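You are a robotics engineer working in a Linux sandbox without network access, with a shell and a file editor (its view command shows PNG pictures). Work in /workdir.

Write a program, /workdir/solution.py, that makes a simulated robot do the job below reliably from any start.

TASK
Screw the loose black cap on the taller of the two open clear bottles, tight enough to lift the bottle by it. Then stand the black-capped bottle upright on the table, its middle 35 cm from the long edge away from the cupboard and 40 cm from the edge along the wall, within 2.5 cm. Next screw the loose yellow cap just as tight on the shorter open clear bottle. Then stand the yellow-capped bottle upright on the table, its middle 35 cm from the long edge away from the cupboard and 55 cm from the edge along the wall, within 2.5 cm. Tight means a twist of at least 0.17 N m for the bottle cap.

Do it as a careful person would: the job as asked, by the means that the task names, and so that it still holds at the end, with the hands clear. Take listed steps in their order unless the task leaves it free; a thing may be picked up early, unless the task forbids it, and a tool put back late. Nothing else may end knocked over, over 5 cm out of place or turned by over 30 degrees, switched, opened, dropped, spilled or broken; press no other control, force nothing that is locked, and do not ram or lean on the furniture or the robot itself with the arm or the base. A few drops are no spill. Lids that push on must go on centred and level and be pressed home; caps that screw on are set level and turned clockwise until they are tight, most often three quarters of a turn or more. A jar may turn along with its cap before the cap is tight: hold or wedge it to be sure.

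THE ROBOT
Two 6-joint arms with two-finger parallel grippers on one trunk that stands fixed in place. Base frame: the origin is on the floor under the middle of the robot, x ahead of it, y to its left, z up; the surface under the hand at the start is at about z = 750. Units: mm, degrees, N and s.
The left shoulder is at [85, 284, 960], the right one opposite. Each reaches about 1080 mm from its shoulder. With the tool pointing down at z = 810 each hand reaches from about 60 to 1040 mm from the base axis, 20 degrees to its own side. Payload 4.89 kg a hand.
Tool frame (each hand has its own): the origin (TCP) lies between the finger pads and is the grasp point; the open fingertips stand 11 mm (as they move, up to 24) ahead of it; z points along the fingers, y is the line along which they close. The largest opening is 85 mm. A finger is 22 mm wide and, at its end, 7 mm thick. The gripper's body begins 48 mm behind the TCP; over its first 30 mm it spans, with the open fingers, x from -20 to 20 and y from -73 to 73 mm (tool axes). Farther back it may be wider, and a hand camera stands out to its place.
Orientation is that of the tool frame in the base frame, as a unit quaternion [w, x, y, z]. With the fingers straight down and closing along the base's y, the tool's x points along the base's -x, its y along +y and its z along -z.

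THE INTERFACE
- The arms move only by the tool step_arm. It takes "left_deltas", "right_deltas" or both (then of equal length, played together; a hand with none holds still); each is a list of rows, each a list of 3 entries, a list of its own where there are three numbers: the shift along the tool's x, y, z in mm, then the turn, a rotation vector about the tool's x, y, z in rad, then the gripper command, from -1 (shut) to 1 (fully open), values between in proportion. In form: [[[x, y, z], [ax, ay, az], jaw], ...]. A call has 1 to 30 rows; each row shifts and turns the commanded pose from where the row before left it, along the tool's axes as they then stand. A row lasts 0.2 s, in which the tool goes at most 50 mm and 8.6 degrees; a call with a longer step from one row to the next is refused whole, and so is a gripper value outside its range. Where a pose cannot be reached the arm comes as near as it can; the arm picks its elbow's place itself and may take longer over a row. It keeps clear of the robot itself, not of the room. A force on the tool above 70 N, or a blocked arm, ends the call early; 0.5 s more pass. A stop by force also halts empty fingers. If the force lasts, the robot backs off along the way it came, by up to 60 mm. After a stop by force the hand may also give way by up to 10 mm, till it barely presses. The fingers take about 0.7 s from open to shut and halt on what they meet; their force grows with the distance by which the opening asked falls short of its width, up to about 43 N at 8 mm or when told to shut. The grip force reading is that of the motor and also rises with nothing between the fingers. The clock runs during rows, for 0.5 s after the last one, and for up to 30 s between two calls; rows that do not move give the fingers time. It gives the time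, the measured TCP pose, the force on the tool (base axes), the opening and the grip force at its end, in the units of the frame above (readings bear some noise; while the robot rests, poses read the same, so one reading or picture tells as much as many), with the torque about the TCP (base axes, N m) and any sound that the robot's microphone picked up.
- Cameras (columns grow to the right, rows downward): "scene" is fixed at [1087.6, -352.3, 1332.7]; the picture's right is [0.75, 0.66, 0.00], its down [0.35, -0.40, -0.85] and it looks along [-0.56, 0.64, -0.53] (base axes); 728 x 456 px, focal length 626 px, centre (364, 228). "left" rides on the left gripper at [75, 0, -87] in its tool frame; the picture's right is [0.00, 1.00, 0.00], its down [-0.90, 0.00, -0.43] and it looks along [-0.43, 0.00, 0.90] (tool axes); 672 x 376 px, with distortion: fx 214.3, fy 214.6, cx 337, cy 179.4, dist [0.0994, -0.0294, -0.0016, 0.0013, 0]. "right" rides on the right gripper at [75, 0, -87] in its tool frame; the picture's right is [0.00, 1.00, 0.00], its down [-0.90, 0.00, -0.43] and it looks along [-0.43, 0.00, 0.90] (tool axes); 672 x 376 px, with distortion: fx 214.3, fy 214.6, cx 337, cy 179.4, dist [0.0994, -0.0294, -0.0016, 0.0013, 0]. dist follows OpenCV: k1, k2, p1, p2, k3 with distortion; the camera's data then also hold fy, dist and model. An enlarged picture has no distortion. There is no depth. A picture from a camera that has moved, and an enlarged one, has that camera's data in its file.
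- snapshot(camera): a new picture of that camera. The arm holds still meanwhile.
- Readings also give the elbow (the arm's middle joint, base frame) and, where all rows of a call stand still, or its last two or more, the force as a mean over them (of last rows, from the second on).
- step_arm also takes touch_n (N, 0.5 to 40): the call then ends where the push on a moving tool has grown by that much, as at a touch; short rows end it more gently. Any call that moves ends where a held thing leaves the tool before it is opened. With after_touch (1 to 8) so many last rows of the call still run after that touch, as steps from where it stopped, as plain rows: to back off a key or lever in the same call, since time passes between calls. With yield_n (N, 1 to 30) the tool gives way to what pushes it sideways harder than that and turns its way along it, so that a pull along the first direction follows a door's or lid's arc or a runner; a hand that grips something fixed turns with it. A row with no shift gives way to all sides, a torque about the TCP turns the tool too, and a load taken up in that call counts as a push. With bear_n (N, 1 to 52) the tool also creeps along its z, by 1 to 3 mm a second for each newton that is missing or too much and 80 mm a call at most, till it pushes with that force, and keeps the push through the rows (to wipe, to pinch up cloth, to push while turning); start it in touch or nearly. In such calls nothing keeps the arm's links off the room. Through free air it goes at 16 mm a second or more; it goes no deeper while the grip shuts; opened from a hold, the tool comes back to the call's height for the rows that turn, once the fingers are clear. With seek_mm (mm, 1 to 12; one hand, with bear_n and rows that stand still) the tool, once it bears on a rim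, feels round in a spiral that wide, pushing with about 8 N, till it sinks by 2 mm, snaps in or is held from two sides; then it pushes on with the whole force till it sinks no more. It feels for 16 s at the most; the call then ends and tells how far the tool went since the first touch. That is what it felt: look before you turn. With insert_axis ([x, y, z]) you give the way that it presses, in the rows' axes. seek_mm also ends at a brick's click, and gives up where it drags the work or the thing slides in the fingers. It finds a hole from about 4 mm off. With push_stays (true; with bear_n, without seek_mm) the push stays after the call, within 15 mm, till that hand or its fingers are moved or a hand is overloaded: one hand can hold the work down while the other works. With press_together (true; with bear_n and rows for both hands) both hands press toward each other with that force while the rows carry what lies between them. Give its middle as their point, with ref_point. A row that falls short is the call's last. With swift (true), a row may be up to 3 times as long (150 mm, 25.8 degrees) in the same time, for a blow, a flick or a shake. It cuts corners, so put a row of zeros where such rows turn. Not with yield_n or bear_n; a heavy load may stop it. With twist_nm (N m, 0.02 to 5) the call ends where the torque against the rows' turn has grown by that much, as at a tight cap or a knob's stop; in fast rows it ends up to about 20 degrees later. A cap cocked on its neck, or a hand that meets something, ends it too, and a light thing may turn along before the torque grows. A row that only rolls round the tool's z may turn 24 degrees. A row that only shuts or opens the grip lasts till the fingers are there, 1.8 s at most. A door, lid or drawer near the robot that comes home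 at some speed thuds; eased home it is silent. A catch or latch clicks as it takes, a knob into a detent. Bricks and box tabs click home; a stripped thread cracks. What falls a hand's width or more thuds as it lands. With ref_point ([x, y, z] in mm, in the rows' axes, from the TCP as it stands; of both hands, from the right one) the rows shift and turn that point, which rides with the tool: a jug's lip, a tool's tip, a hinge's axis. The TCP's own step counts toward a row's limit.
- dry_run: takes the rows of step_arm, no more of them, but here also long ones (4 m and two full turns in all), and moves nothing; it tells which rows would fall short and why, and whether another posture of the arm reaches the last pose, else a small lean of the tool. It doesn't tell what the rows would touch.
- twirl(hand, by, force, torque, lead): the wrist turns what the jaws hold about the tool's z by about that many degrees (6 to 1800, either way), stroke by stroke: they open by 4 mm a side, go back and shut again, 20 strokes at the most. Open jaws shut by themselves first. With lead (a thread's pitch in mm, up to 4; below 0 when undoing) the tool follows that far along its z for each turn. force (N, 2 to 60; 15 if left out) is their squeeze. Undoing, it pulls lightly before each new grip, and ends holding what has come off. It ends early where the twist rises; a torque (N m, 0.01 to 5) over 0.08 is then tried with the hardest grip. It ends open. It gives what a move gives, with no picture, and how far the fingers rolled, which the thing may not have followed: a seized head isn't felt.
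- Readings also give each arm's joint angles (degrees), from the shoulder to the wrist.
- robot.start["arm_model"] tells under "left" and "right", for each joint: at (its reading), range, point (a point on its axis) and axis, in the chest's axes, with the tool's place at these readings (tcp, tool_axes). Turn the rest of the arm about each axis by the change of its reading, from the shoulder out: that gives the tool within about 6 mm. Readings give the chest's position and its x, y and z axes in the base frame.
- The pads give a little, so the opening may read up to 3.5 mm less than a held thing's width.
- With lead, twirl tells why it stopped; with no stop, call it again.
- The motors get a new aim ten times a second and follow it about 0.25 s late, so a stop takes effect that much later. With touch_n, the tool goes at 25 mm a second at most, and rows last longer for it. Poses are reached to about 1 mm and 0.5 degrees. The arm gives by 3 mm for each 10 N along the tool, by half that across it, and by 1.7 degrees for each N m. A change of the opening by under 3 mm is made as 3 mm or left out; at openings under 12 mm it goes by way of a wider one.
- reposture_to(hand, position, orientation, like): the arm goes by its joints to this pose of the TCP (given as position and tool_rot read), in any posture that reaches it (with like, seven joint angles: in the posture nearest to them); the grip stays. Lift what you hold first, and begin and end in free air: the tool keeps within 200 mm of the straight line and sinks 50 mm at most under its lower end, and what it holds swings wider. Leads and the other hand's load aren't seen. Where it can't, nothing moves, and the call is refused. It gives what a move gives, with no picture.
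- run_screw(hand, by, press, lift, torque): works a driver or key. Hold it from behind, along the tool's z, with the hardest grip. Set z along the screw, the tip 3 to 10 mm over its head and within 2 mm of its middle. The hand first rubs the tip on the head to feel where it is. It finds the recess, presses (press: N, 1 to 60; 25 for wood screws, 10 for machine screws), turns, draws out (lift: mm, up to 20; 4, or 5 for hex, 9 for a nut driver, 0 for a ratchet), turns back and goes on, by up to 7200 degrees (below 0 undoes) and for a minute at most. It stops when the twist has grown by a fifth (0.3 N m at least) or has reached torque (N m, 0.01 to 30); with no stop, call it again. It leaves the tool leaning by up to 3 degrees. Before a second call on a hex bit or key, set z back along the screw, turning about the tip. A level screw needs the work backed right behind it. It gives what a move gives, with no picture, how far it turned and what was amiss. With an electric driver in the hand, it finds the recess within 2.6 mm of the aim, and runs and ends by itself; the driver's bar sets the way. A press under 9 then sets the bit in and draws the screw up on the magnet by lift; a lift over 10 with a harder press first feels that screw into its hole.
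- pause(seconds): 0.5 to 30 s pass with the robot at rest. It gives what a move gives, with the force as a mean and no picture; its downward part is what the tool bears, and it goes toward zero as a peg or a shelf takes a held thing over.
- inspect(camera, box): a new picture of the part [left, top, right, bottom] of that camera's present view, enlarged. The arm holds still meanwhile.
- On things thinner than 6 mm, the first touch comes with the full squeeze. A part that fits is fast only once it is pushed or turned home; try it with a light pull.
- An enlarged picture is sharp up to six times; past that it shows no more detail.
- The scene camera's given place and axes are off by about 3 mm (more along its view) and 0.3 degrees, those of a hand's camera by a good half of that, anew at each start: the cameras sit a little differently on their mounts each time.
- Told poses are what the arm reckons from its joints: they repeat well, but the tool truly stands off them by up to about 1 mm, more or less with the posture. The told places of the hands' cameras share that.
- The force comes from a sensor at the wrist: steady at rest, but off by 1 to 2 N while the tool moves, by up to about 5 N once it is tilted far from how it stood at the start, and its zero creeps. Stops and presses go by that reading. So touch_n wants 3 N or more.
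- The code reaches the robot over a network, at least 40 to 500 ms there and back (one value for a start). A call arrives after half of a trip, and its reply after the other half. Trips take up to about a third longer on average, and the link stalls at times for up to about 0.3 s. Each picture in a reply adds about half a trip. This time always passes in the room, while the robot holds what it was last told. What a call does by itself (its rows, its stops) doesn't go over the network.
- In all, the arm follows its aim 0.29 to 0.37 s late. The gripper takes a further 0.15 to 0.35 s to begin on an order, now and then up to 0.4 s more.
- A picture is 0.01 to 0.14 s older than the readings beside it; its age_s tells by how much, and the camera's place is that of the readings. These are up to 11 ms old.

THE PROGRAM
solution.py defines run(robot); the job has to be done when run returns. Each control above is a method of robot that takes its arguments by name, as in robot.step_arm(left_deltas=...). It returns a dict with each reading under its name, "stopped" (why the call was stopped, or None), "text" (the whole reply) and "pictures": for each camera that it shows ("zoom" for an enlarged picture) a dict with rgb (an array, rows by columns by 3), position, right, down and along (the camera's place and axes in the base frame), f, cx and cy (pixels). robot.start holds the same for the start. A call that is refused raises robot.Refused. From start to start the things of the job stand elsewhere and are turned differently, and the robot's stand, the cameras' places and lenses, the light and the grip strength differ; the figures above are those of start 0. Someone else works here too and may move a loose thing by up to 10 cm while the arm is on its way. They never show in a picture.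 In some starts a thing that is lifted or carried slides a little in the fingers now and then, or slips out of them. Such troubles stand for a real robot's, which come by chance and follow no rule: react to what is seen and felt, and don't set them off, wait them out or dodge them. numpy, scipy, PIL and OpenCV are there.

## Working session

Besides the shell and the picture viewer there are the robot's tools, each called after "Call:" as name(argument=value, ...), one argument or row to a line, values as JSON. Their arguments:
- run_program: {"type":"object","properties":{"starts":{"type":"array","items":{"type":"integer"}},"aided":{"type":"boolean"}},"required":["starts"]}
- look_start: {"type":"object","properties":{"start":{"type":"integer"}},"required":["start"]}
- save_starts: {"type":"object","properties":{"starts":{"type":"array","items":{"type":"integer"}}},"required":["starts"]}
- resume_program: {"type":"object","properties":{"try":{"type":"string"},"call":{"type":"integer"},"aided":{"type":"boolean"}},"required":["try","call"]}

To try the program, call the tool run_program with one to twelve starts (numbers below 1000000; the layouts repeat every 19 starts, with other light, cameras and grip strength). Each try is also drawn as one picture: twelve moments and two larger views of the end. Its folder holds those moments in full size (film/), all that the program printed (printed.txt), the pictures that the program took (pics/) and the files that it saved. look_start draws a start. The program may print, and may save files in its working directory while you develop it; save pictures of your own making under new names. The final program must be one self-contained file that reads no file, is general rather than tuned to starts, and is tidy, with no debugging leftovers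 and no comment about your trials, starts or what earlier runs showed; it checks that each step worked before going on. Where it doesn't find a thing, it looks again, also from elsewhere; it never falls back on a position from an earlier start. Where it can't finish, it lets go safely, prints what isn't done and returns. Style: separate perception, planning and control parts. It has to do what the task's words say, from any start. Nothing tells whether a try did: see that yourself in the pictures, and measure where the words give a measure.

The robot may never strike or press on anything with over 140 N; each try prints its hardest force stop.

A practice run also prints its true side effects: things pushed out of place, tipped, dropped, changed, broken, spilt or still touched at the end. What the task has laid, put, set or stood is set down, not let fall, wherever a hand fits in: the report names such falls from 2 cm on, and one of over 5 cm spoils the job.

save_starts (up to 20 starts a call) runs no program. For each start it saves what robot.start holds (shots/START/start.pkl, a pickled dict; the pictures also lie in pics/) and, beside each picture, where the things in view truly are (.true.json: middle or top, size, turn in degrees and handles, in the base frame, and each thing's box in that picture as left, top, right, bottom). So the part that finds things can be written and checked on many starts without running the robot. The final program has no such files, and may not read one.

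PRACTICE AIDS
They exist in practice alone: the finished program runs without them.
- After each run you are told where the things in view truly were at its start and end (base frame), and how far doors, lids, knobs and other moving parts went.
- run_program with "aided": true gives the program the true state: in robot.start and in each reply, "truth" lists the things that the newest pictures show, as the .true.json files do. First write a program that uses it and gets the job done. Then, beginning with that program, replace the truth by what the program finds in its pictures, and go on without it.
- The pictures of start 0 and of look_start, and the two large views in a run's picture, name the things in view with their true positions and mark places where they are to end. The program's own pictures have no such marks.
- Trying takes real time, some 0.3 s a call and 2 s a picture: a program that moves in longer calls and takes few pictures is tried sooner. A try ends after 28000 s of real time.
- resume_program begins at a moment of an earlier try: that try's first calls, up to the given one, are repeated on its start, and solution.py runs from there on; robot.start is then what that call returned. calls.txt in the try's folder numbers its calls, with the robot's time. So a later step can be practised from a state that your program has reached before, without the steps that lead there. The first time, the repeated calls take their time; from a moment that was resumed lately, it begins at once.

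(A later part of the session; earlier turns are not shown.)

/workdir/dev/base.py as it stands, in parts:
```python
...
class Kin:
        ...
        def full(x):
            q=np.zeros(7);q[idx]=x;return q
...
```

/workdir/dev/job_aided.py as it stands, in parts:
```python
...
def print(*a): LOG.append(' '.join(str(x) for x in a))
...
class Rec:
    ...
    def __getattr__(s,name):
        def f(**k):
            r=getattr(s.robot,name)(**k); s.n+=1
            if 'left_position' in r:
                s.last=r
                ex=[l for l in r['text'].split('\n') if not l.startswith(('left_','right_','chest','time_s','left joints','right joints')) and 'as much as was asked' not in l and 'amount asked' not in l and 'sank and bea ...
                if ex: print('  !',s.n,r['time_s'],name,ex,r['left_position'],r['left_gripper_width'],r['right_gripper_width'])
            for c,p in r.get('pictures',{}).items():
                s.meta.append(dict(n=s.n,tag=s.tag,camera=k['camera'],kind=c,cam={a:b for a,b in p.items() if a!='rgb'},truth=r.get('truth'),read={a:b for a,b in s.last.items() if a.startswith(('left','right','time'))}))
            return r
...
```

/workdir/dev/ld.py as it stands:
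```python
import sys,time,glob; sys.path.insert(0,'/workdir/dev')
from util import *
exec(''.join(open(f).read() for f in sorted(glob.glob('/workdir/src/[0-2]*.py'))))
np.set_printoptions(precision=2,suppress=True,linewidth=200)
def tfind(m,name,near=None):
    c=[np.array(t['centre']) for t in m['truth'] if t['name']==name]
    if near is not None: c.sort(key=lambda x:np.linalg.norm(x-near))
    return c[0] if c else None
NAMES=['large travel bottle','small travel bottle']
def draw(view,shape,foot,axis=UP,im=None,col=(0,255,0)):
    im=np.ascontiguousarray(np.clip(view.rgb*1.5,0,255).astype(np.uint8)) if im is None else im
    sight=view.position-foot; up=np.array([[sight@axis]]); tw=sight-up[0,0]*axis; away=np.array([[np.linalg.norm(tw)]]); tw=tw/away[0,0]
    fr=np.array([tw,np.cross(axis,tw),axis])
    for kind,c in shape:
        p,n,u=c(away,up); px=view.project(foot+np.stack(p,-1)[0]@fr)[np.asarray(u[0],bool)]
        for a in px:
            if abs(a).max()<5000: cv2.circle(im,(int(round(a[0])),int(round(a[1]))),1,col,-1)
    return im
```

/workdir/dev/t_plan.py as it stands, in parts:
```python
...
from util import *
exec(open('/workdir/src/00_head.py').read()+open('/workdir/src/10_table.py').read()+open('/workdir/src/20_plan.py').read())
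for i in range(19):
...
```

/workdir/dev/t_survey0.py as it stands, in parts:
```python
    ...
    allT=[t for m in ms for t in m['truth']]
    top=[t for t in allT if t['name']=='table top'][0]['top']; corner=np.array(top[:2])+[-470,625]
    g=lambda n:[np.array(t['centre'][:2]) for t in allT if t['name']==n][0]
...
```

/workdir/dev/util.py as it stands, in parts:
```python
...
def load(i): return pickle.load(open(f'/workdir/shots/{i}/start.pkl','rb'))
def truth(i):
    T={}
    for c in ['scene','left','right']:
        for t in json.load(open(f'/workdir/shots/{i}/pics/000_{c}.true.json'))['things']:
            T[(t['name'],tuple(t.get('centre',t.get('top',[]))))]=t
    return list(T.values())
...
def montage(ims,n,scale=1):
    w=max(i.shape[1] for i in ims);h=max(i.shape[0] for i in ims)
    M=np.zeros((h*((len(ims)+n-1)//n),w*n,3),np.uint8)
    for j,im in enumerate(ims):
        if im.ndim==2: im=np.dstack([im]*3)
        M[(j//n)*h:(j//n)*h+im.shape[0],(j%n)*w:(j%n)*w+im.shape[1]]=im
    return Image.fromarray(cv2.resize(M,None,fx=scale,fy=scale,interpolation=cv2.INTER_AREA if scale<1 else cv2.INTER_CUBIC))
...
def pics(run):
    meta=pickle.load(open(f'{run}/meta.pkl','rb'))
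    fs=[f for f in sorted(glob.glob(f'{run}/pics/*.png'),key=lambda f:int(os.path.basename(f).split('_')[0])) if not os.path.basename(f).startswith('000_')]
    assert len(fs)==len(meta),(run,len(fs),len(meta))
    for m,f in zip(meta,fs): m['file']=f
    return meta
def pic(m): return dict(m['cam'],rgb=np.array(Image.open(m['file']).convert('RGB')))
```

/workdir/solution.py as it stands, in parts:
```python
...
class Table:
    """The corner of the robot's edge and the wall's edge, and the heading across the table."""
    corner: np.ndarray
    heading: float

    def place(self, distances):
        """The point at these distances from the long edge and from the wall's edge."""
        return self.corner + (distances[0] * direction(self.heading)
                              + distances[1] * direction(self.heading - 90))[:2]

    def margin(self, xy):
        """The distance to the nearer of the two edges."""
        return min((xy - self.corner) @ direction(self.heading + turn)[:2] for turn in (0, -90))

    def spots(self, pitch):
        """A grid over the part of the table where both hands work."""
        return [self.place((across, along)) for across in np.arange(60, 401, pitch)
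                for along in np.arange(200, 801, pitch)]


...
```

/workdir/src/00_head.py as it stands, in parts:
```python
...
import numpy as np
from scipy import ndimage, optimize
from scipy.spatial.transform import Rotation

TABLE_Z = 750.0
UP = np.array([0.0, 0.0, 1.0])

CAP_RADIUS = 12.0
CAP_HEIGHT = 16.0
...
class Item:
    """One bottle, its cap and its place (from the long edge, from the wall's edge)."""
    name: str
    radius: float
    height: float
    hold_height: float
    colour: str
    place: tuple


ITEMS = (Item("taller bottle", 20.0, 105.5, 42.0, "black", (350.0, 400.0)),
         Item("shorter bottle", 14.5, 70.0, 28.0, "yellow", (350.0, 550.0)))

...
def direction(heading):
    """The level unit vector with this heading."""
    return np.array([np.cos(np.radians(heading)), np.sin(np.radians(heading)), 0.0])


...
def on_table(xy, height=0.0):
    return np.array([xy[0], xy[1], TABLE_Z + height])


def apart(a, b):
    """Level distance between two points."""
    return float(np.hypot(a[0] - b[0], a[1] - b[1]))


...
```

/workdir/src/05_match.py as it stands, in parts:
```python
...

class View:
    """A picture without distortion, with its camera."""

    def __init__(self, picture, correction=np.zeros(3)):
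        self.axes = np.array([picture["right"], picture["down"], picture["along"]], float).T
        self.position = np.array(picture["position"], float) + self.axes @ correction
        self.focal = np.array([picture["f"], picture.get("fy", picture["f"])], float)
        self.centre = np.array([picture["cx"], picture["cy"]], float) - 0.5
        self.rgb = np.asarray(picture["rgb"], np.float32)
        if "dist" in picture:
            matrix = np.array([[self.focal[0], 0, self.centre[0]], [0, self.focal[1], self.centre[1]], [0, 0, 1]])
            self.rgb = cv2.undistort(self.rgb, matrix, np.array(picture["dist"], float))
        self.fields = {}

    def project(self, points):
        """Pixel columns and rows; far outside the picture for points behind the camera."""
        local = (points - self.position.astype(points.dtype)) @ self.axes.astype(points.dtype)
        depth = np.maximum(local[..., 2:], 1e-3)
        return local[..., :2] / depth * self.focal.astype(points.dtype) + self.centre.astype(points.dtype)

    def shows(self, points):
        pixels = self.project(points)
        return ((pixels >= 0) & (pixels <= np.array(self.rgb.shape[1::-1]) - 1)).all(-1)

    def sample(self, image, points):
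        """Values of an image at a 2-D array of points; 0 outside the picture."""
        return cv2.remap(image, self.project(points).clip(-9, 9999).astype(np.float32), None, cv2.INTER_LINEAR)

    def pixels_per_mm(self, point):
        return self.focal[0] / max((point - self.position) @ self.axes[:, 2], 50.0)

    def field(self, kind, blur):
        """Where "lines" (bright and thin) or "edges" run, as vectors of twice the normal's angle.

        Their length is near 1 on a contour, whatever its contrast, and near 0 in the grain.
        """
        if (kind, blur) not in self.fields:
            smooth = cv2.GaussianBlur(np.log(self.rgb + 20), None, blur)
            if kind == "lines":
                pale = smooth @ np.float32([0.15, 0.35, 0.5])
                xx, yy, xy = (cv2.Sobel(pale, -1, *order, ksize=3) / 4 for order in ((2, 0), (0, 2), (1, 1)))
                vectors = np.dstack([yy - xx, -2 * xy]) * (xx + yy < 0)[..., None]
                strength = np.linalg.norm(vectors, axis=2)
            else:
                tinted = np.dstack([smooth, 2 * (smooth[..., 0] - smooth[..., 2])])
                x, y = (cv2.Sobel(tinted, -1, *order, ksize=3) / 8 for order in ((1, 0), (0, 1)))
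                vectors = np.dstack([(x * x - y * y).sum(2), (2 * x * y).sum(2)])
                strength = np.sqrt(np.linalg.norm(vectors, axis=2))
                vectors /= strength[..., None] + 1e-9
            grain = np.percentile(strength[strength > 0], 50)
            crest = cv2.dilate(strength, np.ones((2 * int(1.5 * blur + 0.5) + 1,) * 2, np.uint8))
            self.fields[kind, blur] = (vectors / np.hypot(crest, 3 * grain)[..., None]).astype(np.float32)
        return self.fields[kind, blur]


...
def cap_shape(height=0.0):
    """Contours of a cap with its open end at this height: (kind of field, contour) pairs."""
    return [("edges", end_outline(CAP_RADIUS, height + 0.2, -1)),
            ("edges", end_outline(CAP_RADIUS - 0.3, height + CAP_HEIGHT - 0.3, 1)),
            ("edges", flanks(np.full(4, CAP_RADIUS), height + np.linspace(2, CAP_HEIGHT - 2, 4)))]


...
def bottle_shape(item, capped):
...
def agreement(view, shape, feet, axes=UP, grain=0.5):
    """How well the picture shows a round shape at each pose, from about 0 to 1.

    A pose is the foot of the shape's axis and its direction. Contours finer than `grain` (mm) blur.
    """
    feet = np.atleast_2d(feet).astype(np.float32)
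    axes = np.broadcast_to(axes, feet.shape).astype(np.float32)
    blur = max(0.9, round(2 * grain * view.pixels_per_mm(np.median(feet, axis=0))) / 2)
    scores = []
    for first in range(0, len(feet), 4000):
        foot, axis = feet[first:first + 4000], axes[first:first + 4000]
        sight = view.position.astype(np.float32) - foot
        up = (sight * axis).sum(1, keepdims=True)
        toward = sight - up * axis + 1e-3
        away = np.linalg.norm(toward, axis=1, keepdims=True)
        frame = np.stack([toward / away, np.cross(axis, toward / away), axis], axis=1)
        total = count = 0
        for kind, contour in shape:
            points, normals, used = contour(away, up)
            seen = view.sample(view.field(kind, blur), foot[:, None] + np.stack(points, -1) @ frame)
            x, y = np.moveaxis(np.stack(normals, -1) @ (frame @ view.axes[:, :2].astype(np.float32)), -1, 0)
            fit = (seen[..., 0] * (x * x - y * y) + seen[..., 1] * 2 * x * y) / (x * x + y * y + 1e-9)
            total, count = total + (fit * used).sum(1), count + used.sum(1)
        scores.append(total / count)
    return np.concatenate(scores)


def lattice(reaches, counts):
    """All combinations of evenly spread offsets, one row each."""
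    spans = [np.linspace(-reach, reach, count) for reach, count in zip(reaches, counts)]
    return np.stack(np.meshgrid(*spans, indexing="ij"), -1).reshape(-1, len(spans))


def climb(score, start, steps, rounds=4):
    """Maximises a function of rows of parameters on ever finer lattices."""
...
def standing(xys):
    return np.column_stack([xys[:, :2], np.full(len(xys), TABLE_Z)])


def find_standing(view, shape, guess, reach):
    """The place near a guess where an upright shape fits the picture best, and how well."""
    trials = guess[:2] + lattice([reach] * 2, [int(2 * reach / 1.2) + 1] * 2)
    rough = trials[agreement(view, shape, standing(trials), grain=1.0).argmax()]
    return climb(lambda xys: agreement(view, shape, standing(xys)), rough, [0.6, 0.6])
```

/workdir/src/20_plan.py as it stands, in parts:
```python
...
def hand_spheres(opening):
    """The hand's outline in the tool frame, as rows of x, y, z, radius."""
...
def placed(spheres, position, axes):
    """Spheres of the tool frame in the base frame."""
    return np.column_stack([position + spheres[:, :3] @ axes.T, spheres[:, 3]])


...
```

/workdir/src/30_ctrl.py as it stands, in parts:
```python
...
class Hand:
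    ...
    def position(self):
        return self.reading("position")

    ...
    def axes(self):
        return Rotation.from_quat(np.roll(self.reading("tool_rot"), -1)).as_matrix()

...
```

```bash
cd /workdir && cat > dev/t_table0.py <<'EOF'
from ld import *
def edge_step(views, headings, distances, span):
    inward=np.array([direction(h) for h in headings]); along=np.cross(UP,inward)
    pts=TABLE_Z*UP+(inward*distances[:,None])[:,None]+along[:,None]*span[:,None]
    tot=0;cnt=0
    for v in views:
        if not hasattr(v,'w'): v.w=cv2.GaussianBlur(np.log((v.rgb[...,0]+8)/(v.rgb[...,2]+8)),None,0.8)
        a,b=pts+4*inward[:,None],pts-4*inward[:,None]
        ok=v.shows(a)&v.shows(b)
        tot=tot+(np.tanh((v.sample(v.w,a)-v.sample(v.w,b))/0.3)*ok).sum(1); cnt=cnt+ok.sum(1)
    return tot/(cnt+len(span))
for i in range(19):
    s=load(i); top=[t for t in truth(i) if t['name']=='table top'][0]['top']; corner=np.array(top[:2])+[-470,625]
    out=[]
    for cams in (['scene','left','right'],['left'],['scene']):
        views=[View(s['pictures'][c]) for c in cams]
        L=lattice([12,250],[49,168])+[0,550]
        f=lambda L:edge_step(views,L[:,0],L[:,1],np.arange(-400,520,12.))
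        sc=f(L); (h,d),q=climb(f,L[sc.argmax()],[.3,1.5])
        far=sc[abs(L[:,1]-d)>40].max()
        D=np.arange(-1000,-300,1.); sc=edge_step(views,np.full(len(D),h-90),D,d+np.arange(40,520,8.)); e=D[sc.argmax()]
        c=(d*direction(h)+e*direction(h-90))[:2]
        g=c+(350*direction(h)+475*direction(h-90))[:2]-corner-[350,-475]
        out.append('h%5.2f goal err %5.1f %5.1f q %.2f(%.2f) %.2f(%.2f)'%(h,*g,q,far,sc.max(),sc[abs(D-e)>20].max()))
    print(i,' | '.join(out), s['left_position'],s['right_position'],np.round(s['pictures']['scene']['position']))
EOF
cd dev && python3 t_table0.py
```

```text
0 h-0.04 goal err   2.9  -0.6 q 0.48(0.10) 0.27(0.06) | h-0.04 goal err   5.7  -1.6 q 0.34(0.06) 0.25(0.07) | h-0.15 goal err  -1.8   2.7 q 0.39(0.07) 0.24(0.05) [567.7, 376.1, 1064.0] [556.2, -66.0, 1074.3] [1088. -352. 1333.]
1 h-0.11 goal err   7.2  -3.6 q 0.59(0.09) 0.22(0.15) | h 0.11 goal err   7.8  -3.4 q 0.33(0.06) 0.27(0.08) | h-0.15 goal err   8.1 -21.2 q 0.42(0.07) 0.28(0.04) [608.9, 358.9, 1003.9] [545.0, -129.8, 1084.7] [1048. -378. 1378.]
2 h-0.08 goal err   3.2  -7.2 q 0.55(0.09) 0.22(0.05) | h-0.15 goal err   1.8   1.7 q 0.33(0.08) 0.21(0.09) | h-0.04 goal err   4.4  -9.6 q 0.37(0.09) 0.31(0.04) [528.0, 364.2, 1061.2] [534.5, -170.8, 1016.2] [ 776. -435. 1496.]
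3 h-0.04 goal err   6.0  -1.6 q 0.59(0.09) 0.39(0.07) | h-0.04 goal err   5.5  -1.6 q 0.36(0.12) 0.25(0.08) | h 0.07 goal err   7.5  -0.8 q 0.42(0.09) 0.37(0.05) [595.1, 341.7, 1093.2] [652.9, -161.2, 1049.6] [1307. -380. 1708.]
4 h-0.31 goal err   5.9  -4.1 q 0.56(0.11) 0.36(0.08) | h 0.30 goal err   6.5  -1.1 q 0.30(0.07) 0.32(0.08) | h-0.31 goal err   8.0  -3.1 q 0.43(0.08) 0.30(0.04) [626.4, 466.6, 1049.4] [553.3, -85.3, 1074.5] [1228. -233. 1435.]
5 h-0.50 goal err   8.6  -0.3 q 0.40(0.07) 0.21(0.18) | h 0.76 goal err  14.3   2.2 q 0.17(0.07) 0.31(0.12) | h-0.50 goal err  12.0 -24.3 q 0.38(0.07) 0.20(0.04) [657.2, 405.6, 1061.0] [580.0, -162.3, 1013.3] [1197. -671. 1486.]
6 h-0.34 goal err   6.3  -2.2 q 0.53(0.10) 0.39(0.07) | h-0.23 goal err   3.6  -1.5 q 0.33(0.07) 0.28(0.09) | h-0.76 goal err   9.9  -2.8 q 0.42(0.09) 0.34(0.04) [551.9, 373.7, 1033.6] [533.8, -170.2, 1042.9] [1104. -559. 1769.]
7 h-0.07 goal err   4.4  -0.2 q 0.56(0.08) 0.33(0.07) | h 0.00 goal err   5.2   2.0 q 0.32(0.06) 0.35(0.06) | h-0.23 goal err   2.7  -4.5 q 0.40(0.07) 0.25(0.04) [660.4, 422.7, 1041.2] [636.3, -170.5, 1035.1] [1260. -237. 1328.]
8 h-0.04 goal err   7.3   1.4 q 0.59(0.08) 0.29(0.07) | h 0.04 goal err   7.2  -1.4 q 0.35(0.06) 0.30(0.09) | h 0.04 goal err   8.1   5.6 q 0.41(0.08) 0.31(0.05) [676.8, 322.0, 1027.7] [631.0, -194.7, 1053.0] [1441. -425. 1633.]
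9 h-0.11 goal err   8.9  -3.7 q 0.45(0.09) 0.30(0.06) | h 0.07 goal err   8.9  -0.8 q 0.30(0.07) 0.35(0.06) | h-0.46 goal err  14.1 -11.2 q 0.43(0.09) 0.32(0.04) [690.5, 349.3, 1024.9] [570.1, -178.5, 1052.8] [1036. -277. 1524.]
10 h 0.00 goal err   7.1  -2.0 q 0.50(0.09) 0.36(0.06) | h-0.01 goal err   8.2  -0.2 q 0.30(0.07) 0.34(0.06) | h 0.00 goal err  10.8  -6.0 q 0.41(0.08) 0.31(0.04) [659.0, 434.5, 1003.7] [544.5, -130.5, 1052.8] [1382. -445. 1624.]
11 h 0.42 goal err   8.8   1.6 q 0.49(0.11) 0.30(0.06) | h-0.00 goal err   7.7  -4.0 q 0.33(0.07) 0.24(0.08) | h 0.54 goal err  12.2   7.4 q 0.42(0.08) 0.25(0.04) [616.4, 387.8, 1038.5] [471.5, -48.0, 1102.1] [1277.  -92. 1383.]
12 h 0.00 goal err   4.1   0.0 q 0.57(0.11) 0.28(0.08) | h 0.16 goal err   2.1   0.5 q 0.35(0.06) 0.31(0.09) | h 0.07 goal err   3.7 -189.8 q 0.42(0.09) 0.07(0.06) [652.8, 345.9, 1076.4] [541.5, -145.5, 1050.9] [1258.  384. 1364.]Traceback (most recent call last):
  File "/workdir/dev/t_table0.py", line 13, in <module>
    s=load(i); top=[t for t in truth(i) if t['name']=='table top'][0]['top']; corner=np.array(top[:2])+[-470,625]
                   ~~~~~~~~~~~~~~~~~~~~~~~~~~~~~~~~~~~~~~~~~~~~~~~^^^
IndexError: list index out of range
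```

```bash
cd /workdir && python3 - <<'EOF'
import re
s=open('src/05_match.py').read()
old=s[s.index('class View:'):s.index('    def sample(self')]
new='''class View:
    """A picture without distortion, with its camera; `blockers` are spheres that hide parts of it."""

    def __init__(self, picture, correction=np.zeros(3), blockers=()):
        self.axes = np.array([picture["right"], picture["down"], picture["along"]], float).T
        self.position = np.array(picture["position"], float) + self.axes @ correction
        self.focal = np.array([picture["f"], picture.get("fy", picture["f"])], float)
        self.centre = np.array([picture["cx"], picture["cy"]], float) - 0.5
        self.rgb = np.asarray(picture["rgb"], np.float32)
        if "dist" in picture:
            matrix = np.array([[self.focal[0], 0, self.centre[0]], [0, self.focal[1], self.centre[1]], [0, 0, 1]])
            self.rgb = cv2.undistort(self.rgb, matrix, np.array(picture["dist"], float))
        self.logs = np.log(self.rgb + 12)
        self.fields = {}
        self.clear = np.ones(self.rgb.shape[:2], np.float32)
        for *centre, radius in blockers:
            if (centre - self.position) @ self.axes[:, 2] > radius + 5:
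                outline = self.project(centre + radius * BALL).clip(-9999, 9999).astype(np.int32)
                cv2.fillConvexPoly(self.clear, cv2.convexHull(outline), 0)

    def project(self, points):
        """Pixel columns and rows; far outside the picture for points behind the camera."""
        local = (points - self.position.astype(points.dtype)) @ self.axes.astype(points.dtype)
        depth = np.maximum(local[..., 2:], 1e-3)
        return local[..., :2] / depth * self.focal.astype(points.dtype) + self.centre.astype(points.dtype)

    def shows(self, points):
        return self.sample(self.clear, points) > 0.99

'''
s=s.replace(old,new)
old=s[s.index('    def sample(self'):s.index('    def pixels_per_mm')]
new='''    def sample(self, image, points):
        """Values of an image at an array of points; 0 outside the picture."""
        pixels = self.project(points).clip(-9, 9999).astype(np.float32).reshape(-1, 2)
        rows = np.resize(pixels, (len(pixels) // 1000 + 1, 1000, 2))
        values = cv2.remap(image, rows, None, cv2.INTER_LINEAR).reshape(-1, *image.shape[2:])
        return values[:len(pixels)].reshape(points.shape[:-1] + image.shape[2:])

'''
s=s.replace(old,new)
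s=s.replace("cv2.GaussianBlur(np.log(self.rgb + 20), None, blur)","cv2.GaussianBlur(self.logs, None, blur)")
s=s.replace('''class View:''','''BALL = Rotation.create_group("I").apply([0.36, 0.48, 0.8])      # points all over a unit sphere


class View:''')
open('src/05_match.py','w').write(s)
EOF
cat > src/10_table.py <<'EOF'
@dataclass
class Table:
    """The corner of the robot's edge and the wall's edge, and the heading across the table."""
    corner: np.ndarray
    heading: float

    def place(self, distances):
        """The points at these distances from the long edge and from the wall's edge."""
        return self.corner + np.dot(distances, [direction(self.heading)[:2], direction(self.heading - 90)[:2]])

    def margin(self, xy):
        """The distance to the nearer of the two edges."""
        return min((xy - self.corner) @ direction(self.heading + turn)[:2] for turn in (0, -90))

    def grid(self, across, along, pitch):
        """Points on the table between two pairs of distances, as a 2-D array."""
        spans = np.arange(across[0], across[1] + 1, pitch), np.arange(along[0], along[1] + 1, pitch)
        return standing(self.place(np.stack(np.meshgrid(*spans, indexing="ij"), -1)))

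    def spots(self, pitch):
        """A grid over the part of the table where both hands work."""
        return list(self.grid((60, 400), (200, 800), pitch).reshape(-1, 3)[:, :2])


def edge_contrast(views, lines, span):
    """How sharply the table's warm colour ends at each line (inward heading, distance from the base)."""
    inward = np.array([direction(heading) for heading in lines[:, 0]])[:, None]
    points = TABLE_Z * UP + inward * lines[:, 1, None, None] + np.cross(UP, inward) * span[:, None]
    total, count = 0, len(span)
    for view in views:
        warmth = cv2.GaussianBlur(view.logs[..., 0] - view.logs[..., 2], None, 0.8)
        inside, outside = points + 4 * inward, points - 4 * inward
        shown = view.shows(inside) & view.shows(outside)
        step = np.tanh((view.sample(warmth, inside) - view.sample(warmth, outside)) / 0.3)
        total, count = total + (step * shown).sum(1), count + shown.sum(1)
    return total / count


def find_table(views):
    """The table, from its long edge before the robot and its edge along the wall, or None."""
    def long_edge(lines):
        return edge_contrast(views, lines, np.arange(-400.0, 520.0, 12.0))

    trials = lattice([12, 250], [49, 168]) + [0, 550]
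    (heading, ahead), long_contrast = climb(long_edge, trials[long_edge(trials).argmax()], [0.3, 1.5])
    trials = lattice([0, 350], [1, 701]) + [heading - 90, -650]
    contrasts = edge_contrast(views, trials, ahead + np.arange(40.0, 520.0, 8.0))
    if min(long_contrast, contrasts.max()) < 0.17:
        return None
    top = Table(np.zeros(2), heading).place((ahead, trials[contrasts.argmax(), 1]))
    return Table(Table(top, heading).place((-EDGE_ROUNDING, -EDGE_ROUNDING)), heading)


def tints(view, table):
    """The picture's log colours, counted from the table's own."""
    points = table.grid(*WORK_AREA, 20)
    logs = cv2.GaussianBlur(view.logs, None, 0.8)
    seen = view.sample(logs, points)[view.shows(points)]
    return logs - (np.median(seen, axis=0) if len(seen) else 0)


def find_clutter(views, table):
    """Points above the table that no picture sees the table through."""
    points = table.grid((40, 620), (50, 1000), 10).reshape(-1, 1, 3) + np.arange(10, 150, 12)[:, None] * UP
    strange = bare = 0
    for view in views:
        red, green, blue = np.moveaxis(tints(view, table), -1, 0)
        unlike = (green > 0.55) | (abs(red - green + 0.02) > 0.3) | (abs(green - blue) > 0.35)
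        hit = view.sample(cv2.dilate(unlike.astype(np.float32), np.ones((3, 3))), points) > 0.5
        strange, bare = strange + (hit & view.shows(points)), bare + (~hit & view.shows(points))
    return points[(strange >= 2) & (bare == 0)], strange[(strange >= 2) & (bare == 0)]
EOF
python3 - <<'EOF'
s=open('/workdir/src/05_match.py').read()
s=s.replace('''    return np.column_stack([xys[:, :2], np.full(len(xys), TABLE_Z)])''','''    return np.insert(xys[..., :2], 2, TABLE_Z, axis=-1)''')
open('/workdir/src/05_match.py','w').write(s)
s=open('/workdir/src/00_head.py').read()
s=s.replace('''TABLE_Z = 750.0
''','''TABLE_Z = 750.0
EDGE_ROUNDING = 3.0         # the flat top ends this far short of the table's edges
WORK_AREA = ((20, 500), (130, 870))     # where the left hand reaches, from the long and the wall's edge
''')
open('/workdir/src/00_head.py','w').write(s)
EOF
cat > dev/t_clutter.py <<'EOF'
from ld import *
def blockers(read):
    out=[]
    for side in ('left','right'):
        A=Rotation.from_quat(np.roll(read[side+'_tool_rot'],-1)).as_matrix(); p=np.array(read[side+'_position'])
        out.append(placed(hand_spheres(read[side+'_gripper_width']),p,A))
        out.append(np.column_stack([np.linspace(p-245*A[:,2],read[side+'_elbow'],8),np.full(8,70)]))
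    return np.vstack(out)
if __name__=='__main__':
  ims=[]
  for run in sorted(glob.glob('/workdir/runs/00[67]_*')):
    ms=[m for m in pics(run) if m['tag']=='survey' and m['kind']!='zoom']
    allT=[t for m in ms for t in m['truth']]
    top=[t for t in allT if t['name']=='table top'][0]['top']; corner=np.array(top[:2])+[-470,625]
    views=[View(pic(m),blockers=blockers(m['read'])) for m in ms]
    t0=time.time(); T=find_table(views); P,n=find_clutter(views,T); print(run,T.corner-corner,T.heading,len(P),time.time()-t0)
    im=np.zeros((330,520,3),np.uint8)
    for p,k in sorted(zip(P.tolist(),n),key=lambda a:a[1]):
        d=np.array(p[:2])-corner; h=p[2]-750
        cv2.circle(im,(int(-d[1]/2),int(d[0]/2)),2,(255,int(h*1.8),0) if k>=3 else (0,int(h*1.8),255),-1)
    for t in allT:
        if 'centre' in t: d=np.array(t['centre'][:2])-corner; cv2.circle(im,(int(-d[1]/2),int(d[0]/2)),int(min(t['size'][:2])/4),(255,255,255),1)
    cv2.rectangle(im,(0,0),(519,329),(90,90,90)); ims.append(im)
    if run.endswith('start3'): montage([np.clip(v.rgb*1.5*(0.3+0.7*v.clear[...,None])+(1-v.clear[...,None])*[0,40,0],0,255).astype(np.uint8) for v in views],2).save('b.png')
  montage(ims,3).save('a.png')
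EOF
cd dev && python3 t_clutter.py
```

```text
/workdir/runs/006_start1 [ 4.37 -1.95] -0.11250000000000003 3537 0.6914868354797363Traceback (most recent call last):
  File "/workdir/dev/t_clutter.py", line 22, in <module>
    if 'centre' in t: d=np.array(t['centre'][:2])-corner; cv2.circle(im,(int(-d[1]/2),int(d[0]/2)),int(min(t['size'][:2])/4),(255,255,255),1)
                                                                                                           ~^^^^^^^^
KeyError: 'size'
```

```bash
cd /workdir/dev && sed -i "s/if 'centre' in t: d=/if 'centre' in t and 'size' in t: d=/" t_clutter.py && python3 t_clutter.py
```

```text
/workdir/runs/006_start1 [ 4.37 -1.95] -0.11250000000000003 3537 0.7682406902313232
/workdir/runs/006_start2 [0.53 3.  ] 0.0 2704 0.645958423614502
/workdir/runs/007_start0 [-0.08  0.35] 0.03749999999999999 2955 0.6058201789855957
/workdir/runs/007_start10 [ 4.45 -0.65] 0.03749999999999999 2339 0.6682083606719971
/workdir/runs/007_start13 [0.67 0.04] 0.11249999999999996 2967 0.6662144660949707
/workdir/runs/007_start3 [2.01 0.35] 0.03749999999999999 2423 0.6692209243774414
/workdir/runs/007_start4 [4.12 0.09] -0.18750000000000003 2589 0.6876120567321777
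/workdir/runs/007_start5 [4.29 1.32] 0.037499999999999985 3300 0.6307785511016846
/workdir/runs/007_start7 [1.51 5.3 ] -0.075 3256 0.6255075931549072
/workdir/runs/007_start8 [1.2  3.76] 0.07499999999999998 1871 0.6291327476501465
```

View /workdir/dev/a.png

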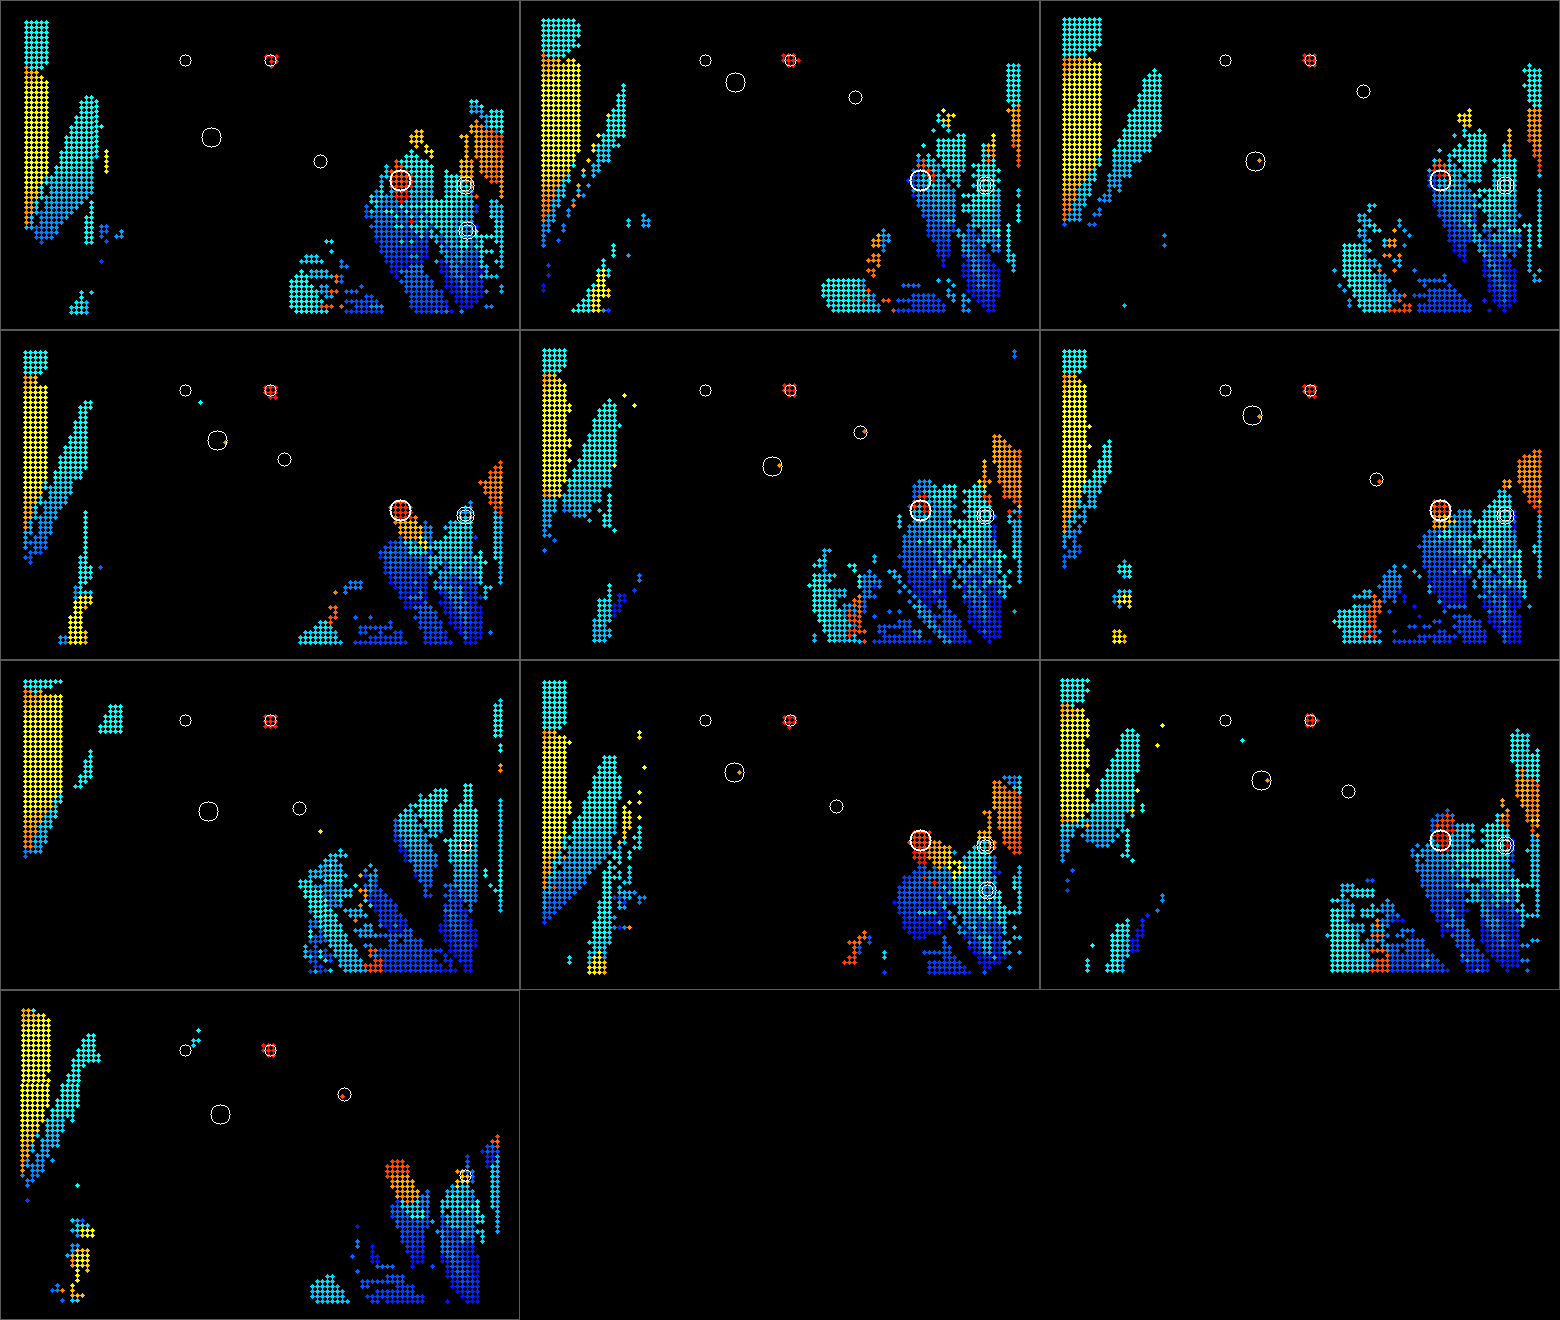

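```bash
cd /workdir && python3 - <<'EOF'
s=open('src/00_head.py').read()
s=s.replace("from scipy import ndimage, optimize\n","from scipy import ndimage\nfrom scipy.spatial import cKDTree\n")
open('src/00_head.py','w').write(s)

s=open('src/05_match.py').read()
old=s[s.index('        total = count = 0\n'):s.index('def lattice')]
new='''        total = shown = whole = 0
        for kind, contour in shape:
            points, normals, used = contour(away, up)
            points = foot[:, None] + np.stack(points, -1) @ frame
            seen, visible = view.sample(view.field(kind, blur), points), used * view.shows(points)
            x, y = np.moveaxis(np.stack(normals, -1) @ (frame @ view.axes[:, :2].astype(np.float32)), -1, 0)
            fit = (seen[..., 0] * (x * x - y * y) + seen[..., 1] * 2 * x * y) / (x * x + y * y + 1e-9)
            total, shown, whole = total + (fit * visible).sum(1), shown + visible.sum(1), whole + used.sum(1)
        scores.append(total / np.maximum(shown, 0.7 * whole))
    return np.concatenate(scores)


'''
s=s.replace(old,new)
old=s[s.index('def find_standing'):]
new='''def find_standing(views, shape, guess, reach):
    """The place near a guess where an upright shape fits the pictures best, and how well."""
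    def score(xys, grain=0.5):
        return np.mean([agreement(view, shape, standing(xys), grain=grain) for view in views], axis=0)

    trials = guess[:2] + lattice([reach] * 2, [int(2 * reach / 1.2) + 1] * 2)
    return climb(score, trials[score(trials, 1.0).argmax()], [0.6, 0.6])


def camera_correction(views, shape, guess):
    """How far a hand's camera stands off its told place, from differently turned views of one thing.

    Gives None if the views don't agree on one thing at one place.
    """
    equations, places = [], []
    for view in views:
        xy, score = find_standing([view], shape, guess, 14.0)
        if score < CAP_SEEN:
            return None
        sight = on_table(xy, CAP_HEIGHT / 2) - view.position
        onto_table = np.column_stack([np.eye(2), -sight[:2] / sight[2]])
        equations.append(np.hstack([np.eye(2), -onto_table @ view.axes]))
        places.append(xy)
    equations, places = np.vstack(equations), np.concatenate(places)
    prior = 0.05 * np.eye(5)[2:]
    solution = np.linalg.lstsq(np.vstack([equations, prior]), np.r_[places, 0, 0, 0], rcond=None)[0]
    return solution[2:] if np.abs(equations @ solution - places).max() < 0.8 else None


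'''
s=s.replace(old,new)
s=s.replace('''BALL = ''','''CAP_SEEN = 0.5              # least agreement of a close picture with a cap's contours
BOTTLE_SEEN = 0.24          # and with those of a clear bottle
BALL = ''')
open('src/05_match.py','w').write(s)

s=open('src/10_table.py').read()
s=s[:s.index('def tints')]+'''@dataclass
class Layout:
    """Where things stand: bottles and loose caps by their item, and points in all other things."""
    table: Table
    bottles: dict
    caps: dict
    clutter: cKDTree


class Survey:
    """Finds things in outlooks: lists of views from one place each, the whole picture first."""

    def __init__(self, outlooks, table):
        self.outlooks, self.table = outlooks, table
        self.feet = table.grid(*WORK_AREA, 2.5)
        self.tints = {view: self.tint(view) for views in outlooks for view in views}

    def tint(self, view):
        """A picture's log colours, counted from the table's own."""
        logs, points = cv2.GaussianBlur(view.logs, None, 0.8), self.feet[::8, ::8]
        seen = view.sample(logs, points)[view.shows(points)]
        return logs - (np.median(seen, axis=0) if len(seen) else 0)

    def colour(self, centre):
        """Tells "yellow" from "dark" (black, or clear before the table) and from "other"."""
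        points = centre + 5.0 * BALL
        seen = [view.sample(tint, points)[view.shows(points)] for view, tint in self.tints.items()]
        red, green, blue = np.median(np.vstack(seen), axis=0)
        if green - blue > 0.5 and abs(red - green) < 0.4:
            return "yellow"
        return "dark" if green < 0.7 and np.ptp([red, green, blue]) < 0.6 else "other"

    def evidence(self, shape, height, feet):
        """The agreement with an upright shape at a grid of feet, from the three best outlooks."""
        maps = []
        for views in self.outlooks:
            scores = np.zeros(feet.shape[:2])
            for view in views:
                shown = view.shows(feet + height / 2 * UP)
                if shown.any():
                    scores[shown] = np.maximum(scores[shown], agreement(view, shape, feet[shown], grain=1.0))
            maps.append(ndimage.gaussian_filter(ndimage.maximum_filter(scores, 4, origin=0), 0.6))
        return np.sort(maps, axis=0)[-3:].mean(axis=0)

    def candidates(self, shape, height, least):
        """The places where a shape seems to stand, the likeliest first."""
        scores = self.evidence(shape, height, self.feet)
        peaks = (scores == ndimage.maximum_filter(scores, 15)) & (scores > least)
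        return list(self.feet[peaks][np.argsort(-scores[peaks]), :2])

    def layout(self, capped):
        """Finds the bottles and the loose caps; `capped` are the items whose caps were put on."""
        bottles, caps = {}, {}
        for item in ITEMS:
            for xy in self.candidates(bottle_shape(item, item in capped), item.height, BOTTLE_SEEN):
                top = self.colour(on_table(xy, item.height - 3))
                if (top == (item.shade if item in capped else "dark")
                        and all(apart(xy, other) > 30 for other in bottles.values())):
                    bottles[item] = xy
                    break
        loose = [item for item in ITEMS if item not in capped]
        for xy in self.candidates(cap_shape(), CAP_HEIGHT, CAP_SEEN) if loose else []:
            for item in loose:
                if (self.colour(on_table(xy, CAP_HEIGHT / 2)) == item.shade
                        and all(apart(xy, other) > 22 for other in bottles.values())):
                    caps.setdefault(item, xy)
        return Layout(self.table, bottles, caps, self.clutter([*bottles.values(), *caps.values()]))

    def clutter(self, known):
        """The points through which no picture sees the table, but for those in known things."""
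        points = self.table.grid((20, 620), (40, 1000), 10)[:, :, None] + np.arange(8, 150, 10)[:, None] * UP
        hidden = bare = 0
        for view in (views[0] for views in self.outlooks):
            red, green, blue = np.moveaxis(self.tints[view], -1, 0)
            strange = (green > 0.55) | (abs(red - green) > 0.3) | (abs(green - blue) > 0.35)
            hit = view.sample(cv2.dilate(strange.astype(np.float32), np.ones((3, 3))), points) > 0.5
            sight = points - view.position
            behind = view.position + sight * (TABLE_Z - view.position[2]) / sight[..., 2:]
            telling = view.shows(points) & (self.table.margin(behind[..., :2]) > 15)
            hidden, bare = hidden + (telling & hit), bare + (telling & ~hit)
        solid = (hidden >= 2) & (bare == 0)
        for xy in known:
            solid &= np.linalg.norm(points[..., :2] - xy, axis=-1) > 32
        labels, _ = ndimage.label(solid, np.ones((3, 3, 3)))
        solid &= np.bincount(labels.ravel())[labels] >= 8
        return cKDTree(points[np.logical_or.accumulate(solid[..., ::-1], axis=2)[..., ::-1]])


'''
s=s.replace("return min((xy - self.corner) @ direction(self.heading + turn)[:2] for turn in (0, -90))","return np.minimum(*((xy - self.corner) @ direction(self.heading + turn)[:2] for turn in (0, -90)))")
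open('src/10_table.py','w').write(s)
s=open('src/00_head.py').read()
s=s.replace('''    colour: str
    place: tuple
''','''    colour: str
    shade: str
    place: tuple
''').replace('"black", (350','"black", "dark", (350').replace('"yellow", (350','"yellow", "yellow", (350')
open('src/00_head.py','w').write(s)
EOF
cat > dev/t_survey1.py <<'EOF'
from t_clutter import *
for run in sorted(glob.glob('/workdir/runs/00[67]_*')):
    ms=[m for m in pics(run) if m['tag']=='survey']
    allT=[t for m in ms for t in m['truth']]
    top=[t for t in allT if t['name']=='table top'][0]['top']; corner=np.array(top[:2])+[-470,625]
    g=lambda n:[np.array(t['centre'][:2]) for t in allT if t['name']==n][0]
    V=[View(pic(m),blockers=blockers(m['read'])) for m in ms]
    out=[[V[i] for i in ix] for ix in ([0,3,4],[1,5,6],[2],[7,8,9])]
    t0=time.time(); T=find_table([o[0] for o in out]); S=Survey(out,T); L=S.layout(set())
    print(run,round(time.time()-t0,1),[L.bottles[it]-g(NAMES[k]) if it in L.bottles else None for k,it in enumerate(ITEMS)],[L.caps[it]-corner-[120,-370-170*k] if it in L.caps else None for k,it in enumerate(ITEMS)],L.clutter.n)
    def tint(c):
        P=c+5*BALL; return np.median(np.vstack([v.sample(t,P)[v.shows(P)] for v,t in S.tints.items()]),0)
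    print('   tints black',tint(on_table(corner+[120,-370],8)),'yel',tint(on_table(corner+[120,-540],8)),'necks',tint(on_table(g(NAMES[0]),102)),tint(on_table(g(NAMES[1]),67)),'pink',tint(on_table(corner+[370,-930],83)),'green',tint(on_table(corner+[460,-935],83)),'blue',tint(on_table(corner+[531,-164],103)))
    for sh,h in ((bottle_shape(ITEMS[0],False),105),(bottle_shape(ITEMS[1],False),70),(cap_shape(),16)):
        sc=S.evidence(sh,h,S.feet); pk=(sc==ndimage.maximum_filter(sc,15)); print('   ',np.sort(sc[pk])[::-1][:4],end='')
    print()
EOF
cd dev && python3 t_survey1.py
```

```text
/workdir/runs/006_start1 8.6 [array([ 2.04, -0.48]), array([ 0.1 , -5.08])] [array([ 1.14, -2.18]), array([ 3.3 , -4.68])] 7592
   tints black [-0.19  0.04  0.22] yel [1.1  1.08 0.28] necks [0.17 0.25 0.35] [0.17 0.26 0.37] pink [1.12 0.86 1.23] green [0.28 0.94 0.79] blue [-0.06  0.24  0.68]
    [0.32 0.16 0.14 0.13]    [0.42 0.24 0.19 0.15]    [0.82 0.72 0.47 0.39]
/workdir/runs/006_start2 8.3 [array([ 1.53, -1.  ]), array([ 1.53, -1.  ])] [array([0.53, 3.  ]), array([ 0.53, -2.  ])] 6361
   tints black [-0.21  0.01  0.21] yel [1.06 1.06 0.29] necks [0.25 0.34 0.44] [0.23 0.33 0.42] pink [0.53 0.19 0.61] green [-0.38  0.39  0.24] blue [0.64 1.02 1.5 ]
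    [0.38 0.16 0.13 0.12]    [0.42 0.19 0.18 0.14]    [0.83 0.76 0.47 0.46]
/workdir/runs/007_start0 8.2 [array([-0.3 ,  1.56]), array([-1.65, -2.54])] [array([ 0.16, -2.07]), array([-2.23,  0.42])] 7054
   tints black [-0.16  0.04  0.23] yel [1.04 1.03 0.25] necks [0.1  0.18 0.27] [0.19 0.28 0.38] pink [1.2  0.89 1.26] green [0.35 1.01 0.91] blue [nan nan nan]
    [0.33 0.15 0.13 0.13]    [0.45 0.24 0.17 0.17]    [0.81 0.76 0.4  0.38]
/workdir/runs/007_start10 8.3 [array([ 4.73, -0.51]), array([4.32, 0.02])] [array([ 4.69, -0.57]), array([ 4.8 , -0.57])] 4327
   tints black [-0.21  0.01  0.21] yel [1.03 1.03 0.27] necks [0.15 0.24 0.34] [0.17 0.28 0.39] pink [0.68 0.4  0.78] green [-0.23  0.51  0.37] blue [0.43 0.81 1.35]
    [0.49 0.21 0.16 0.15]    [0.43 0.21 0.16 0.16]    [0.85 0.77 0.49 0.43]
/workdir/runs/007_start13 8.2 [array([-0.34, -1.93]), array([ 0.51, -2.06])] [array([-1.1 , -2.23]), array([-0.77, -2.23])] 7862
   tints black [-0.17  0.06  0.29] yel [1.09 1.11 0.29] necks [0.14 0.24 0.35] [0.28 0.39 0.51] pink [1.27 0.94 1.32] green [0.39 1.09 0.97] blue [0.09 0.47 0.97]
    [0.41 0.13 0.13 0.12]    [0.4  0.22 0.19 0.16]    [0.86 0.76 0.44 0.43]
/workdir/runs/007_start3 8.3 [array([1.29, 0.46]), array([ 3.45, -1.46])] [array([2.25, 0.43]), array([2.36, 0.43])] 5765
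   tints black [-0.16  0.06  0.28] yel [1.12 1.12 0.29] necks [0.23 0.33 0.42] [0.19 0.28 0.39] pink [1.   0.7  1.06] green [-0.07  0.65  0.51] blue [0.56 0.94 1.46]
    [0.39 0.16 0.14 0.13]    [0.41 0.19 0.16 0.14]    [0.85 0.72 0.43 0.4 ]
/workdir/runs/007_start4 7.4 [array([2.26, 0.1 ]), array([ 2.66, -1.88])] [array([ 2.91, -0.3 ]), array([ 2.35, -2.8 ])] 7096
   tints black [-0.22 -0.03  0.15] yel [1.1  1.1  0.28] necks [0.11 0.2  0.29] [0.2  0.29 0.38] pink [1.19 0.85 1.23] green [0.29 1.01 0.85] blue [nan nan nan]
    [0.37 0.14 0.14 0.13]    [0.41 0.25 0.19 0.16]    [0.87 0.83 0.39 0.38]
/workdir/runs/007_start5 8.3 [array([0.57, 2.96]), array([ 1.71, -2.99])] [array([2.03, 1.39]), array([2.15, 1.39])] 4744
   tints black [-0.18  0.05  0.26] yel [1.13 1.12 0.31] necks [0.17 0.25 0.32] [0.21 0.31 0.41] pink [1.12 0.82 1.16] green [0.29 0.99 0.86] blue [0.51 0.85 1.28]
    [0.33 0.18 0.15 0.15]    [0.38 0.22 0.15 0.15]    [0.82 0.76 0.43 0.39]
/workdir/runs/007_start7 7.1 [array([-0.07,  0.49]), array([ 0.2 , -1.54])] [array([1.02, 0.15]), array([-1.7 ,  0.15])] 8194
   tints black [-0.23 -0.01  0.19] yel [1.08 1.06 0.19] necks [0.14 0.25 0.33] [0.17 0.25 0.35] pink [1.24 0.89 1.29] green [0.32 1.08 0.94] blue [0.19 0.57 1.06]
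    [0.33 0.15 0.14 0.13]    [0.35 0.22 0.16 0.15]    [0.82 0.76 0.47 0.4 ]
/workdir/runs/007_start8 6.8 [array([1.28, 4.09]), array([3.11, 3.04])] [array([1.69, 1.42]), array([1.91, 1.42])] 3523
   tints black [-0.24 -0.02  0.2 ] yel [1.03 1.02 0.24] necks [0.19 0.28 0.36] [0.22 0.32 0.43] pink [1.15 0.92 1.27] green [0.27 0.87 0.76] blue [0.48 0.84 1.32]
    [0.35 0.19 0.17 0.14]    [0.38 0.22 0.19 0.16]    [0.84 0.77 0.4  0.37]
numpy/_core/fromnumeric.py:3860: RuntimeWarning: Mean of empty slice.
  return _methods._mean(a, axis=axis, dtype=dtype,
numpy/_core/_methods.py:136: RuntimeWarning: invalid value encountered in divide
  ret = um.true_divide(
```

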